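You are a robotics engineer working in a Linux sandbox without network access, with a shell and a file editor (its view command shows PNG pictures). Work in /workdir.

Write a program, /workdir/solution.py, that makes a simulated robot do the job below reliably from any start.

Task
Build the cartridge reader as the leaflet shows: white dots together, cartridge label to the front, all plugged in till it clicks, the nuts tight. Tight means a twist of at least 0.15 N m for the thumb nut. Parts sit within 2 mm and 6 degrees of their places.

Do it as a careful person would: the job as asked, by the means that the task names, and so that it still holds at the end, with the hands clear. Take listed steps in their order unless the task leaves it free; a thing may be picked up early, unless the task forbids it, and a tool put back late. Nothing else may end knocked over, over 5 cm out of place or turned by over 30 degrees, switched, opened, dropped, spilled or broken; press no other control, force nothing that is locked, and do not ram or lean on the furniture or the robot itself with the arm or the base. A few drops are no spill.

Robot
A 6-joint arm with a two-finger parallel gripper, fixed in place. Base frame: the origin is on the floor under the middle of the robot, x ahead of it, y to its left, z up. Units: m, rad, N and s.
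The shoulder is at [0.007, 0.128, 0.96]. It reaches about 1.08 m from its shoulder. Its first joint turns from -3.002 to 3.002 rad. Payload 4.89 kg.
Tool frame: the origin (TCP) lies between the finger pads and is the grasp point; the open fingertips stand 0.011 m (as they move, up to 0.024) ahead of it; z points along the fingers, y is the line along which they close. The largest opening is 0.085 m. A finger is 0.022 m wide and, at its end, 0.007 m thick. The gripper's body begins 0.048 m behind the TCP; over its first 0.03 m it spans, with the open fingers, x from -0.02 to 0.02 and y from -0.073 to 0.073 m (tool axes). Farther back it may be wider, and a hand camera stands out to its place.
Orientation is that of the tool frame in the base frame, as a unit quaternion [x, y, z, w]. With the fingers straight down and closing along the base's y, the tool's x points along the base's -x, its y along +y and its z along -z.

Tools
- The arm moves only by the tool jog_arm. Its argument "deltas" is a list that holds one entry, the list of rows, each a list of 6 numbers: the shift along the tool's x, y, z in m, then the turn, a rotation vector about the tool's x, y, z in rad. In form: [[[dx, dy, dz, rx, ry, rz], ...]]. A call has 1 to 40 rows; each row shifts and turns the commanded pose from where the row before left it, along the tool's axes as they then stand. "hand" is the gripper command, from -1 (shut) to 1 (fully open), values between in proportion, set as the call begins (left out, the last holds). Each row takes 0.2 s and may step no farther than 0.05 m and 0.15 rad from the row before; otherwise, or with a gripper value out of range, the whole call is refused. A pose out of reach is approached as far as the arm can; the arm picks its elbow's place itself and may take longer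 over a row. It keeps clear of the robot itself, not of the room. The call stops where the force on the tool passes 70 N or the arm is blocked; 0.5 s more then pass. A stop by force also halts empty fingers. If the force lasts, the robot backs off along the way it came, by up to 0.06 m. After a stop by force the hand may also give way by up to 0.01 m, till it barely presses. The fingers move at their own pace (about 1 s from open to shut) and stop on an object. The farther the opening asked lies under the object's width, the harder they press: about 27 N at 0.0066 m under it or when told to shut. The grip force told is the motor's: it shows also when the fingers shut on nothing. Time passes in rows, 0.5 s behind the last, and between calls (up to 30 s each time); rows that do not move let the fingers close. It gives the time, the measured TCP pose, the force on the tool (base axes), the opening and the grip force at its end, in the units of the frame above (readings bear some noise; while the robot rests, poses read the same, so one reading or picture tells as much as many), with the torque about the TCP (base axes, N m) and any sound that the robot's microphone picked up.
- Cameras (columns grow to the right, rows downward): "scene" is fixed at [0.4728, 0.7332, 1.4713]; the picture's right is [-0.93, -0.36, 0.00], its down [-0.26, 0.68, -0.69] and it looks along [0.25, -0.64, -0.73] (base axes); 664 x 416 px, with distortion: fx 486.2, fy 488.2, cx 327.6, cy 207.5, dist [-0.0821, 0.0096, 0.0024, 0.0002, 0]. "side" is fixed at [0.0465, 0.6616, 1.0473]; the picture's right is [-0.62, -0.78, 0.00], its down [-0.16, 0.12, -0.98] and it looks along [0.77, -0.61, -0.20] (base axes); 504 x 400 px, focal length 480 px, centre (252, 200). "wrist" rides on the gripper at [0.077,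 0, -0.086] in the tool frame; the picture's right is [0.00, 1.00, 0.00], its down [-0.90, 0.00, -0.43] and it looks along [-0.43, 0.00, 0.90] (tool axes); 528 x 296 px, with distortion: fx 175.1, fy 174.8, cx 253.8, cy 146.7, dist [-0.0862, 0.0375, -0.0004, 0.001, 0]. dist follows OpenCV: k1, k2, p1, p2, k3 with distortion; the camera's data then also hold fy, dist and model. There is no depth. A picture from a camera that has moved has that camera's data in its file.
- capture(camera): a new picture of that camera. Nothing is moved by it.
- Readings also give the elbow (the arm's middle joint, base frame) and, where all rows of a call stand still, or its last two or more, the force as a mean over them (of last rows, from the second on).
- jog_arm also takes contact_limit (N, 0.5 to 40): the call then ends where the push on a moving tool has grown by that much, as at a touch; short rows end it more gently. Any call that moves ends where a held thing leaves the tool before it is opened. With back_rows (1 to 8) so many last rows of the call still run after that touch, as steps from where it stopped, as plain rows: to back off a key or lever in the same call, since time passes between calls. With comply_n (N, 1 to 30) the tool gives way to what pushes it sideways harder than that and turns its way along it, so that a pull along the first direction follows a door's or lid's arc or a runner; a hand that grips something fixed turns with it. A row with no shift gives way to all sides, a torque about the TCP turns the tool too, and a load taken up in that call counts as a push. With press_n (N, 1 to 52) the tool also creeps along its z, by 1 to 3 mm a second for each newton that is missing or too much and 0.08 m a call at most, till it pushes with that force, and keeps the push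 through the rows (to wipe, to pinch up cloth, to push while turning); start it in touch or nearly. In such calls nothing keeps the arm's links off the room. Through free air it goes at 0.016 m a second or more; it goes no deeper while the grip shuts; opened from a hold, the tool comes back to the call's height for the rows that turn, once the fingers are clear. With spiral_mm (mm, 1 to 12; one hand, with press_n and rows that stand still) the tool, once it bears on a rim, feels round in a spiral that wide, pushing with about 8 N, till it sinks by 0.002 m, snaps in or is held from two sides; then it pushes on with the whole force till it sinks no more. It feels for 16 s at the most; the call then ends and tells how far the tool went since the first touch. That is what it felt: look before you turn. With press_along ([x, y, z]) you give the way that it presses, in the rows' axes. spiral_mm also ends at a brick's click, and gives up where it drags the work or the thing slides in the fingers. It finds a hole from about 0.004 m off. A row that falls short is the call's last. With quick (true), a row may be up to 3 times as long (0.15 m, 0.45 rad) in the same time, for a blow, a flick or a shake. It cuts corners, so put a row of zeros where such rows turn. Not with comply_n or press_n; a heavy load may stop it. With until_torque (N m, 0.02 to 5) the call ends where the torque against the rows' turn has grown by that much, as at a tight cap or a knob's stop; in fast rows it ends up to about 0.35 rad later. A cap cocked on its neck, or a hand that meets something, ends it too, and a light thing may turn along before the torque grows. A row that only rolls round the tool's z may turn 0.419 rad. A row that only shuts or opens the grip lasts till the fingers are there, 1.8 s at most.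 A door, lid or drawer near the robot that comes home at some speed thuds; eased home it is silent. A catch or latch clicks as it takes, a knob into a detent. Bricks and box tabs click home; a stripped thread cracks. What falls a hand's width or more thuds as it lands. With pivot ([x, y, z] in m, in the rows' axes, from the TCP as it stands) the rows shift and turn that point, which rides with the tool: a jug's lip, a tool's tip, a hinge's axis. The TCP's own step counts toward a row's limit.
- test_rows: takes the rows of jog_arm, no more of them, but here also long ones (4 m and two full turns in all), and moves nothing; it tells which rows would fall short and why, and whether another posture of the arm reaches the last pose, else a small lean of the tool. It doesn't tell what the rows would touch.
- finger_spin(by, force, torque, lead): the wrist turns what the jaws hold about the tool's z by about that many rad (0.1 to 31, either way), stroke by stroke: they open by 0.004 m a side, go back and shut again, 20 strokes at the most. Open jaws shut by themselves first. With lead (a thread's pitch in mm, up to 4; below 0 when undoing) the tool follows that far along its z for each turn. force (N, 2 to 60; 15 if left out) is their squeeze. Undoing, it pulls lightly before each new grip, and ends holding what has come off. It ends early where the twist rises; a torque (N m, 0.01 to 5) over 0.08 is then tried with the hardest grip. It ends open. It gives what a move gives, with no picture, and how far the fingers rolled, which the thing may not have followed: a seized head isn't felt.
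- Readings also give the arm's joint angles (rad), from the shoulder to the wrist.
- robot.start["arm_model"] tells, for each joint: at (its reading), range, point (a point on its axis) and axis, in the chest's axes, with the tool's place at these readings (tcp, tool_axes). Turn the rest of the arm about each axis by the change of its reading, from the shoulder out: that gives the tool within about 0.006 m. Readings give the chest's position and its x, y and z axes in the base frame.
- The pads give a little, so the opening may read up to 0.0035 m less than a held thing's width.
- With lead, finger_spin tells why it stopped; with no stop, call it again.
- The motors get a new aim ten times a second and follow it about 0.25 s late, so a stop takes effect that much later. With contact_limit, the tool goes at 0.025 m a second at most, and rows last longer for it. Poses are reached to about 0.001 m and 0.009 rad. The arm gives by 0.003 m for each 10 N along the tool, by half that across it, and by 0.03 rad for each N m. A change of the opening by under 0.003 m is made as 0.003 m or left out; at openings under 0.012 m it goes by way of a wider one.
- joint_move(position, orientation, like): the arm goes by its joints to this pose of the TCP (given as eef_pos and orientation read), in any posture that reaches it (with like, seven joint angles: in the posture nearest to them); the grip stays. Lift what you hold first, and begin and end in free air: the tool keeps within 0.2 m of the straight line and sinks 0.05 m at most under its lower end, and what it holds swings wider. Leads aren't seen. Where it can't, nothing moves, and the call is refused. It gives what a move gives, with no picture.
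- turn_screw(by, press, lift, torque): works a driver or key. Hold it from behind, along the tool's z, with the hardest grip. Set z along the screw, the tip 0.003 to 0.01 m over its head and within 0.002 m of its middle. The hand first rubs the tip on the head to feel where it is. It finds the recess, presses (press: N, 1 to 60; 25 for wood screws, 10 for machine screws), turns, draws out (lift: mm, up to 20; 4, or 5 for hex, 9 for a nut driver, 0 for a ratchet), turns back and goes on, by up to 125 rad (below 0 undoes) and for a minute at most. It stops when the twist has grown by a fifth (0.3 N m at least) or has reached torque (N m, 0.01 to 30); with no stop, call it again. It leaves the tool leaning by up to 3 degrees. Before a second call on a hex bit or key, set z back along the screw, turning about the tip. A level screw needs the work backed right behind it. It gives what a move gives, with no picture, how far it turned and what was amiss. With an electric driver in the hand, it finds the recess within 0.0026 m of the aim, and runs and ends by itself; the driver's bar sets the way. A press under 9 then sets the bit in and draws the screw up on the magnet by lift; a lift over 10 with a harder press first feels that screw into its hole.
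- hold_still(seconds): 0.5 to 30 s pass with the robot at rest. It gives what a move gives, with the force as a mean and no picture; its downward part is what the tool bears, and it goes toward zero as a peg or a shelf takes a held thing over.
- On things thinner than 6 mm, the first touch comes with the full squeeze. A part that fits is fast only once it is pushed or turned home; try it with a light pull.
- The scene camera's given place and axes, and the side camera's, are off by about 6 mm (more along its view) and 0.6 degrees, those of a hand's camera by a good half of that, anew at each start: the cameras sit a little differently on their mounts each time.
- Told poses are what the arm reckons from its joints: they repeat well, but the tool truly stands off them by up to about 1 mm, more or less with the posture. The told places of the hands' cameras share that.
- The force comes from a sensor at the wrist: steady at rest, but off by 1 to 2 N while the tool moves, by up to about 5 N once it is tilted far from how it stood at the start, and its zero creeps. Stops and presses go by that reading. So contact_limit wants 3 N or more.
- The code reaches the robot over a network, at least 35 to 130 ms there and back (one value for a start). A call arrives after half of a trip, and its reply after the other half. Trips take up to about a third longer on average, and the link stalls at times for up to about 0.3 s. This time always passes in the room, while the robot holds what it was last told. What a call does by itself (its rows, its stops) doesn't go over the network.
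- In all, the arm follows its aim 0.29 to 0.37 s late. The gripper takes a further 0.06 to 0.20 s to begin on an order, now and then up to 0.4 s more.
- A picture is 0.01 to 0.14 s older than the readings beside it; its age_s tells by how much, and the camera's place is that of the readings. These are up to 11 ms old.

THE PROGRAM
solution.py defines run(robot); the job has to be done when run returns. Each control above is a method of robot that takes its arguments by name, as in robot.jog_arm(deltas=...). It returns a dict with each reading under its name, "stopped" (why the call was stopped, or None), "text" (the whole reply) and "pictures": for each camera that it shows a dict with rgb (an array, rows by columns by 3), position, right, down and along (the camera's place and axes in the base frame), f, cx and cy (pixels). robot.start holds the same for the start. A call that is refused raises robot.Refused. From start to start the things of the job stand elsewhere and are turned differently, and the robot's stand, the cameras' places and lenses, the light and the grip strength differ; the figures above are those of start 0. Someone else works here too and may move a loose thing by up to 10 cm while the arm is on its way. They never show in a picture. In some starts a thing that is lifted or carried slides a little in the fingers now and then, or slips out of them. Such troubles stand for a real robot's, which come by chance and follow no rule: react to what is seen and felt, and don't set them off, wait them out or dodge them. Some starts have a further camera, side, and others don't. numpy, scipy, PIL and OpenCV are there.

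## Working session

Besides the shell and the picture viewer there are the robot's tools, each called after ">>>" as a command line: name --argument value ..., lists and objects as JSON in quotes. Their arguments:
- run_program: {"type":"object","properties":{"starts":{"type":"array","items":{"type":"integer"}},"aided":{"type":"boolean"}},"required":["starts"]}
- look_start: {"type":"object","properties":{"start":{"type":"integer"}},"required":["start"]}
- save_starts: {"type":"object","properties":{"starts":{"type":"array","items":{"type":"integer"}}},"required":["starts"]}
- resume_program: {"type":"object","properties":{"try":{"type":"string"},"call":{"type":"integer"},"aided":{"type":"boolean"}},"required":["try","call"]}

Start 0 reads:
time: 0.0
eef_pos: [0.4036, 0.2868, 1.0424]
orientation: [-0.001, 1.0, 0.0, -0.001]
ft_force: [0.0, 0.0, 0.0]
wrist_torque: [0.0, 0.0, 0.0]
width: 0.0853
grip_force: 0.0
joint angles: [0.391, -0.124, 0.0, 1.946, 1.822, 1.569, 0.389]
elbow: [0.0088, -0.0138, 1.3821]
chest position: [0.0001, -0.0001, 0.96]
chest axes: [[1.0, 0.0004, 0.0], [-0.0004, 1.0, 0.0], [0.0, 0.0, 1.0]]
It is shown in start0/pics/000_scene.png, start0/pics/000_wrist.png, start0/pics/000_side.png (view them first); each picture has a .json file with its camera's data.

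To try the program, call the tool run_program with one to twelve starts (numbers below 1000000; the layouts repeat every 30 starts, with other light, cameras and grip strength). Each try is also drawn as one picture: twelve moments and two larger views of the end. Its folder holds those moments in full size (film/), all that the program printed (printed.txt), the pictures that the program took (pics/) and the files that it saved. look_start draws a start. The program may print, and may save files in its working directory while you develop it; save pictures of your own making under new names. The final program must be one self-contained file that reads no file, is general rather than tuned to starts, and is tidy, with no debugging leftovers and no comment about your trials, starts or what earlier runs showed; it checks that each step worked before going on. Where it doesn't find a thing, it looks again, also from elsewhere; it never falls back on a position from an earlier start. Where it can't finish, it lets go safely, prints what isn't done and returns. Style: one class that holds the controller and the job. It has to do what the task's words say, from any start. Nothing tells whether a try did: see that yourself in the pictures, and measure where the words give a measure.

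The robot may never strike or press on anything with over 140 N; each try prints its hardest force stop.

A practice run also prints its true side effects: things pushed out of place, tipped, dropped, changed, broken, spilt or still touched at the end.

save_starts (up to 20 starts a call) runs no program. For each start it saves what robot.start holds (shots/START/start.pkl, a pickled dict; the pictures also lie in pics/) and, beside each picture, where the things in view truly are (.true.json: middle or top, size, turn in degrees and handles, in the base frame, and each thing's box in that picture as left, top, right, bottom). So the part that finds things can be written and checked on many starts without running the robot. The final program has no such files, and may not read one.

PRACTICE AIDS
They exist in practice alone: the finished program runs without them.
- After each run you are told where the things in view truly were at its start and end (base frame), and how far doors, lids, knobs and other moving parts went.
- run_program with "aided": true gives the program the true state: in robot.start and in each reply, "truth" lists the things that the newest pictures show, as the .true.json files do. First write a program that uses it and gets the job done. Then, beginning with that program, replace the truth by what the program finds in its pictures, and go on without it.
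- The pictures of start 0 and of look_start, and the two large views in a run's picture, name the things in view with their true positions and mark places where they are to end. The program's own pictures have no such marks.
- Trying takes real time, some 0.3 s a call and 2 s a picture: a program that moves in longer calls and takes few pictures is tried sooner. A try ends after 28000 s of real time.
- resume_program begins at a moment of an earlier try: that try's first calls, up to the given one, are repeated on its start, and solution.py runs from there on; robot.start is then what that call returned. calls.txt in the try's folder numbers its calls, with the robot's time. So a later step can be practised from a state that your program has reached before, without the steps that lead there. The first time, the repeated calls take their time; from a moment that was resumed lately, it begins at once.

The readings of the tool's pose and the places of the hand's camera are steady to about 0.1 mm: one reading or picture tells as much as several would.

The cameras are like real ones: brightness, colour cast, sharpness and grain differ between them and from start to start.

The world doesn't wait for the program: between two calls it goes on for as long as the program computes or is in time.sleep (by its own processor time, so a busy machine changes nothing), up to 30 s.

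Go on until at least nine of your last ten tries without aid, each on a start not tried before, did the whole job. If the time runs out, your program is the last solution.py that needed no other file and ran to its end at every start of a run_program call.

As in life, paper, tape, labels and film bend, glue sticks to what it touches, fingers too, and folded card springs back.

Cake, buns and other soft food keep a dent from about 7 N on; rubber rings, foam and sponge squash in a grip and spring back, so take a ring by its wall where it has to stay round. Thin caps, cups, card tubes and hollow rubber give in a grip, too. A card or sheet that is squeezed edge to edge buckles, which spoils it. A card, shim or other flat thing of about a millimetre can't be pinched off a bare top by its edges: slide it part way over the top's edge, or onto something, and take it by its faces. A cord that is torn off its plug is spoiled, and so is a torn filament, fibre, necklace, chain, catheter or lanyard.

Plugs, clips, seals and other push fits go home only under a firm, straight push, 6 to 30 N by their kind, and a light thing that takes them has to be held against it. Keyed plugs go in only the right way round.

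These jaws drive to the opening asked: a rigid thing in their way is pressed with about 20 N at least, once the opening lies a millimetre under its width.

```bash
cd /workdir; ls -laR . | head -50; for f in start0/pics/*.json; do echo $f; cat $f; echo; done; nproc; python3 -V
```

```text
.:
total 16
drwxr-xr-x  4 agent agent 4096 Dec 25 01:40 .
drwxr-xr-x 22 root  root  4096 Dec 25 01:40 ..
drwxr-xr-x  2 agent agent 4096 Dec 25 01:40 pics
drwxr-xr-x  3 agent agent 4096 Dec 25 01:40 start0

./pics:
total 8
drwxr-xr-x 2 agent agent 4096 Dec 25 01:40 .
drwxr-xr-x 4 agent agent 4096 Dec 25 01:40 ..

./start0:
total 12
drwxr-xr-x 3 agent agent 4096 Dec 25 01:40 .
drwxr-xr-x 4 agent agent 4096 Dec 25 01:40 ..
drwxr-xr-x 2 agent agent 4096 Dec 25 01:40 pics

./start0/pics:
total 952
drwxr-xr-x 2 agent agent   4096 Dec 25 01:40 .
drwxr-xr-x 3 agent agent   4096 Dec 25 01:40 ..
-rw-r--r-- 1 agent agent    276 Jan  1  1970 000_scene.json
-rw-r--r-- 1 agent agent 455746 Jan  1  1970 000_scene.png
-rw-r--r-- 1 agent agent    197 Jan  1  1970 000_side.json
-rw-r--r-- 1 agent agent 314364 Jan  1  1970 000_side.png
-rw-r--r-- 1 agent agent    269 Jan  1  1970 000_wrist.json
-rw-r--r-- 1 agent agent 178458 Jan  1  1970 000_wrist.png
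start0/pics/000_scene.json
{"position": [0.4728, 0.7332, 1.4713], "right": [-0.9335, -0.3587, 0.0], "down": [-0.2607, 0.6786, -0.6867], "along": [0.2463, -0.641, -0.7269], "f": 486.2, "cx": 327.6, "cy": 207.5, "fy": 488.2, "dist": [-0.0821, 0.0096, 0.0024, 0.0002, 0], "model": "radial", "age_s": 0.019}
start0/pics/000_side.json
{"position": [0.0465, 0.6616, 1.0473], "right": [-0.6219, -0.7831, 0.0], "down": [-0.1556, 0.1236, -0.98], "along": [0.7674, -0.6095, -0.1988], "f": 480.0, "cx": 252.0, "cy": 200.0, "age_s": 0.042}
start0/pics/000_wrist.json
{"position": [0.326, 0.2867, 1.1282], "right": [-0.0017, 1.0, 0.0018], "down": [0.903, 0.0008, 0.4296], "along": [0.4296, 0.0024, -0.903], "f": 175.1, "cx": 253.8, "cy": 146.7, "fy": 174.8, "dist": [-0.0862, 0.0375, -0.0004, 0.001, 0], "model": "radial", "age_s": 0.05}
2
Python 3.13.15
```

View /workdir/start0/pics/000_scene.png

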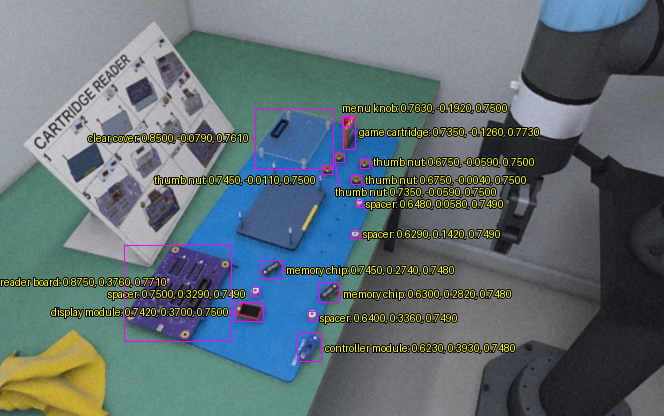

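View /workdir/start0/pics/000_wrist.png

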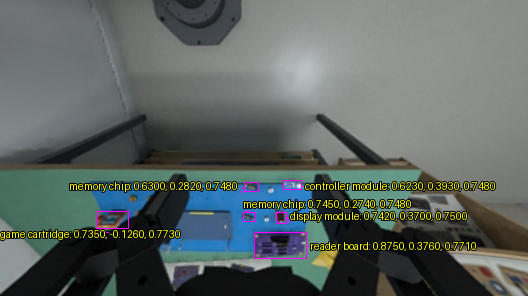

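View /workdir/start0/pics/000_side.png

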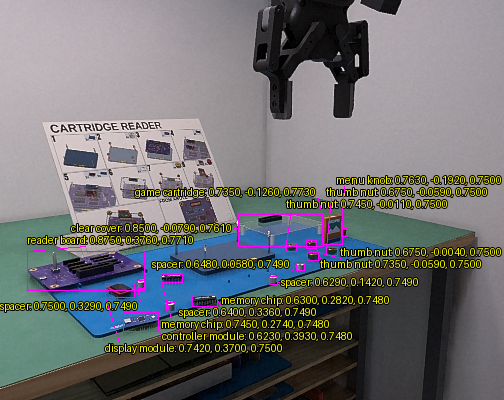

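>>> save_starts --starts '[0,1,2,3,4,5,6,7,8,9,10,11,12,13,14,15,16,17,18,19]'

```text
shots/0: start.pkl, pics/000_scene.true.json, pics/000_wrist.true.json, pics/000_side.true.json
shots/1: start.pkl, pics/000_scene.true.json, pics/000_wrist.true.json, pics/000_side.true.json
shots/2: start.pkl, pics/000_scene.true.json, pics/000_wrist.true.json, pics/000_side.true.json
shots/3: start.pkl, pics/000_scene.true.json, pics/000_wrist.true.json, pics/000_side.true.json
shots/4: start.pkl, pics/000_scene.true.json, pics/000_wrist.true.json, pics/000_side.true.json
shots/5: start.pkl, pics/000_scene.true.json, pics/000_wrist.true.json, pics/000_side.true.json
shots/6: start.pkl, pics/000_scene.true.json, pics/000_wrist.true.json, pics/000_side.true.json
shots/7: start.pkl, pics/000_scene.true.json, pics/000_wrist.true.json, pics/000_side.true.json
shots/8: start.pkl, pics/000_scene.true.json, pics/000_wrist.true.json, pics/000_side.true.json
shots/9: start.pkl, pics/000_scene.true.json, pics/000_wrist.true.json, pics/000_side.true.json
shots/10: start.pkl, pics/000_scene.true.json, pics/000_wrist.true.json, pics/000_side.true.json
shots/11: start.pkl, pics/000_scene.true.json, pics/000_wrist.true.json, pics/000_side.true.json
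shots/12: start.pkl, pics/000_scene.true.json, pics/000_wrist.true.json, pics/000_side.true.json
shots/13: start.pkl, pics/000_scene.true.json, pics/000_wrist.true.json, pics/000_side.true.json
shots/14: start.pkl, pics/000_scene.true.json, pics/000_wrist.true.json, pics/000_side.true.json
shots/15: start.pkl, pics/000_scene.true.json, pics/000_wrist.true.json, pics/000_side.true.json
shots/16: start.pkl, pics/000_scene.true.json, pics/000_wrist.true.json, pics/000_side.true.json
shots/17: start.pkl, pics/000_scene.true.json, pics/000_wrist.true.json, pics/000_side.true.json
shots/18: start.pkl, pics/000_scene.true.json, pics/000_wrist.true.json, pics/000_side.true.json
shots/19: start.pkl, pics/000_scene.true.json, pics/000_wrist.true.json, pics/000_side.true.json
```

```bash
cd /workdir; ls -R shots/0; cat shots/0/pics/000_scene.true.json; python3 -c "
import pickle
d=pickle.load(open('shots/0/start.pkl','rb'))
for k,v in d.items():
    if k=='pictures':
        for c,p in v.items():
            print(c,{a:(b.shape if hasattr(b,'shape') and b.size>10 else b) for a,b in p.items()})
    else: print(k,':',v)
"
```

```text
shots/0:
pics
start.pkl

shots/0/pics:
000_scene.json
000_scene.png
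000_scene.true.json
000_side.json
000_side.png
000_side.true.json
000_wrist.json
000_wrist.png
000_wrist.true.json
{"time_s": 0.0, "things": [{"name": "spacer", "centre": [0.648, 0.058, 0.749], "size": [0.013, 0.013, 0.01], "yaw": 158.0, "tilt": 0, "foot_top_z": [0.744, 0.754], "box": [356, 200, 362, 207]}, {"name": "spacer", "centre": [0.75, 0.329, 0.749], "size": [0.013, 0.013, 0.01], "yaw": -7.0, "tilt": 0, "foot_top_z": [0.744, 0.754], "box": [252, 287, 259, 296]}, {"name": "spacer", "centre": [0.64, 0.336, 0.749], "size": [0.013, 0.013, 0.01], "yaw": -124.0, "tilt": 0, "foot_top_z": [0.744, 0.754], "box": [308, 311, 316, 320]}, {"name": "spacer", "centre": [0.629, 0.142, 0.749], "size": [0.013, 0.013, 0.01], "yaw": -65.0, "tilt": 0, "foot_top_z": [0.744, 0.754], "box": [351, 231, 359, 239]}, {"name": "reader board", "centre": [0.875, 0.376, 0.771], "size": [0.17, 0.124, 0.04], "yaw": 93.0, "tilt": 0, "foot_top_z": [0.751, 0.79], "box": [124, 245, 231, 341]}, {"name": "clear cover", "centre": [0.85, -0.079, 0.761], "size": [0.172, 0.126, 0.034], "yaw": -90.0, "tilt": 0, "foot_top_z": [0.744, 0.778], "box": [255, 108, 333, 169]}, {"name": "memory chip", "centre": [0.745, 0.274, 0.748], "size": [0.036, 0.016, 0.008], "yaw": -118.0, "tilt": 0, "foot_top_z": [0.744, 0.752], "box": [261, 260, 282, 278]}, {"name": "memory chip", "centre": [0.63, 0.282, 0.748], "size": [0.036, 0.016, 0.008], "yaw": 67.0, "tilt": 0, "foot_top_z": [0.744, 0.752], "box": [319, 282, 339, 302]}, {"name": "controller module", "centre": [0.623, 0.393, 0.748], "size": [0.046, 0.018, 0.013], "yaw": 81.0, "tilt": 15, "foot_top_z": [0.74, 0.757], "box": [297, 333, 321, 361]}, {"name": "display module", "centre": [0.742, 0.37, 0.75], "size": [0.042, 0.027, 0.012], "yaw": -172.0, "tilt": 0, "foot_top_z":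 [0.744, 0.756], "box": [235, 302, 263, 321]}, {"name": "thumb nut", "centre": [0.745, -0.011, 0.75], "size": [0.021, 0.021, 0.012], "yaw": -73.0, "tilt": 0, "foot_top_z": [0.744, 0.756], "box": [322, 165, 332, 174]}, {"name": "thumb nut", "centre": [0.735, -0.059, 0.75], "size": [0.021, 0.021, 0.012], "yaw": -90.0, "tilt": 0, "foot_top_z": [0.744, 0.756], "box": [335, 153, 344, 162]}, {"name": "thumb nut", "centre": [0.675, -0.004, 0.75], "size": [0.021, 0.021, 0.012], "yaw": -90.0, "tilt": 0, "foot_top_z": [0.744, 0.756], "box": [351, 175, 361, 184]}, {"name": "thumb nut", "centre": [0.675, -0.059, 0.75], "size": [0.021, 0.021, 0.012], "yaw": -90.0, "tilt": 0, "foot_top_z": [0.744, 0.756], "box": [360, 159, 369, 168]}, {"name": "menu knob", "centre": [0.763, -0.192, 0.75], "size": [0.02, 0.02, 0.015], "yaw": -162.0, "tilt": 14, "foot_top_z": [0.739, 0.76], "box": [342, 117, 350, 126]}, {"name": "game cartridge", "centre": [0.735, -0.126, 0.773], "size": [0.052, 0.009, 0.058], "yaw": -90.0, "tilt": 0, "foot_top_z": [0.744, 0.802], "box": [343, 116, 355, 149]}]}stopped : None
text : time: 0.0
eef_pos: [0.4036, 0.2868, 1.0424]
orientation: [-0.001, 1.0, 0.0, -0.001]
ft_force: [0.0, 0.0, 0.0]
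wrist_torque: [0.0, 0.0, 0.0]
width: 0.0853
grip_force: 0.0
joint angles: [0.391, -0.124, 0.0, 1.946, 1.822, 1.569, 0.389]
elbow: [0.0088, -0.0138, 1.3821]
chest position: [0.0001, -0.0001, 0.96]
chest axes: [[1.0, 0.0004, 0.0], [-0.0004, 1.0, 0.0], [0.0, 0.0, 1.0]]
time : 0.0
eef_pos : [0.4036, 0.2868, 1.0424]
orientation : [-0.001, 1.0, 0.0, -0.001]
ft_force : [0.0, 0.0, 0.0]
wrist_torque : [0.0, 0.0, 0.0]
width : 0.0853
grip_force : 0.0
joint angles : [0.391, -0.124, 0.0, 1.946, 1.822, 1.569, 0.389]
elbow : [0.0088, -0.0138, 1.3821]
chest position : [0.0001, -0.0001, 0.96]
chest axes : [[1.0, 0.0004, 0.0], [-0.0004, 1.0, 0.0], [0.0, 0.0, 1.0]]
scene {'position': array([0.4728, 0.7332, 1.4713]), 'right': array([-0.9335, -0.3587,  0.    ]), 'down': array([-0.2607,  0.6786, -0.6867]), 'along': array([ 0.2463, -0.641 , -0.7269]), 'f': 486.2, 'cx': 327.6, 'cy': 207.5, 'fy': 488.2, 'dist': array([-0.0821,  0.0096,  0.0024,  0.0002,  0.    ]), 'model': 'radial', 'age_s': 0.019, 'rgb': (416, 664, 3)}
wrist {'position': array([0.326 , 0.2867, 1.1282]), 'right': array([-0.0017,  1.    ,  0.0018]), 'down': array([9.030e-01, 8.000e-04, 4.296e-01]), 'along': array([ 0.4296,  0.0024, -0.903 ]), 'f': 175.1, 'cx': 253.8, 'cy': 146.7, 'fy': 174.8, 'dist': array([-0.0862,  0.0375, -0.0004,  0.001 ,  0.    ]), 'model': 'radial', 'age_s': 0.05, 'rgb': (296, 528, 3)}
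side {'position': array([0.0465, 0.6616, 1.0473]), 'right': array([-0.6219, -0.7831,  0.    ]), 'down': array([-0.1556,  0.1236, -0.98  ]), 'along': array([ 0.7674, -0.6095, -0.1988]), 'f': 480.0, 'cx': 252.0, 'cy': 200.0, 'age_s': 0.042, 'rgb': (400, 504, 3)}
arm_model : {'at': [0.3906, -0.12374, 0.0, 1.94604, 1.8216, 1.56975, 0.38991], 'range': [[-2.96706, 2.96706], [-1.65806, 1.95477], [0.0, 0.0], [0.03491, 2.86234], [-1.15192, 4.76475], [-2.96706, 2.96706], [-3.05433, 3.05433]], 'point': [[0.06, 0.0, 0.0], [0.0075, 0.1276, 0.0], [0.0075, 0.1276, 0.0], [0.0088, -0.0135, 0.4217], [0.3599, 0.131, 0.3242], [0.3115, 0.2485, 0.3242], [0.4039, 0.2866, 0.2242]], 'axis': [[0.0, 0.0, 1.0], [-0.3807, 0.9247, 0.0], [0.0, 0.0, 0.0], [-0.3807, 0.9247, 0.0], [0.3807, -0.9247, 0.0], [-0.9247, -0.3807, 0.0007], [-0.001, 0.0007, -1.0]], 'slides': [False, False, False, False, False, False, False], 'tcp': [0.4038, 0.2867, 0.0821], 'tool_axes': [[-1.0, -0.0007, 0.001], [-0.0007, 1.0, 0.0007], [-0.001, 0.0007, -1.0]]}
```

>>> save_starts --starts '[20,21,22,23,24,25,26,27,28,29]'

```text
shots/20: start.pkl, pics/000_scene.true.json, pics/000_wrist.true.json, pics/000_side.true.json
shots/21: start.pkl, pics/000_scene.true.json, pics/000_wrist.true.json, pics/000_side.true.json
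shots/22: start.pkl, pics/000_scene.true.json, pics/000_wrist.true.json, pics/000_side.true.json
shots/23: start.pkl, pics/000_scene.true.json, pics/000_wrist.true.json, pics/000_side.true.json
shots/24: start.pkl, pics/000_scene.true.json, pics/000_wrist.true.json, pics/000_side.true.json
shots/25: start.pkl, pics/000_scene.true.json, pics/000_wrist.true.json, pics/000_side.true.json
shots/26: start.pkl, pics/000_scene.true.json, pics/000_wrist.true.json, pics/000_side.true.json
shots/27: start.pkl, pics/000_scene.true.json, pics/000_wrist.true.json, pics/000_side.true.json
shots/28: start.pkl, pics/000_scene.true.json, pics/000_wrist.true.json, pics/000_side.true.json
shots/29: start.pkl, pics/000_scene.true.json, pics/000_wrist.true.json, pics/000_side.true.json
```

```bash
cd /workdir; mkdir -p v; cat > sheet.py <<'E'
import pickle,sys,numpy as np,cv2
def load(s): return pickle.load(open(f'shots/{s}/start.pkl','rb'))
if __name__=='__main__':
    for g in range(5):
        ims=[load(s)['pictures']['scene']['rgb'] for s in range(g*6,g*6+6)]
        print([i.shape for i in ims])
        ims=[cv2.resize(i,(664,416)) for i in ims]
        sh=np.vstack([np.hstack(ims[i*2:i*2+2]) for i in range(3)])
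        cv2.imwrite(f'v/sheet{g}.png',sh[...,::-1])
    d=load(0)
    cv2.imwrite('v/a.png',cv2.resize(d['pictures']['scene']['rgb'][...,::-1],None,fx=2.5,fy=2.5,interpolation=cv2.INTER_CUBIC))
    cv2.imwrite('v/b.png',cv2.resize(d['pictures']['side']['rgb'][100:,:420,::-1],None,fx=4,fy=4,interpolation=cv2.INTER_CUBIC))
E
python3 sheet.py
```

```text
[(416, 664, 3), (416, 664, 3), (416, 664, 3), (416, 664, 3), (416, 664, 3), (416, 664, 3)]
[(416, 664, 3), (416, 664, 3), (416, 664, 3), (416, 664, 3), (416, 664, 3), (416, 664, 3)]
[(416, 664, 3), (416, 664, 3), (416, 664, 3), (416, 664, 3), (416, 664, 3), (416, 664, 3)]
[(416, 664, 3), (416, 664, 3), (416, 664, 3), (416, 664, 3), (416, 664, 3), (416, 664, 3)]
[(416, 664, 3), (416, 664, 3), (416, 664, 3), (416, 664, 3), (416, 664, 3), (416, 664, 3)]
```

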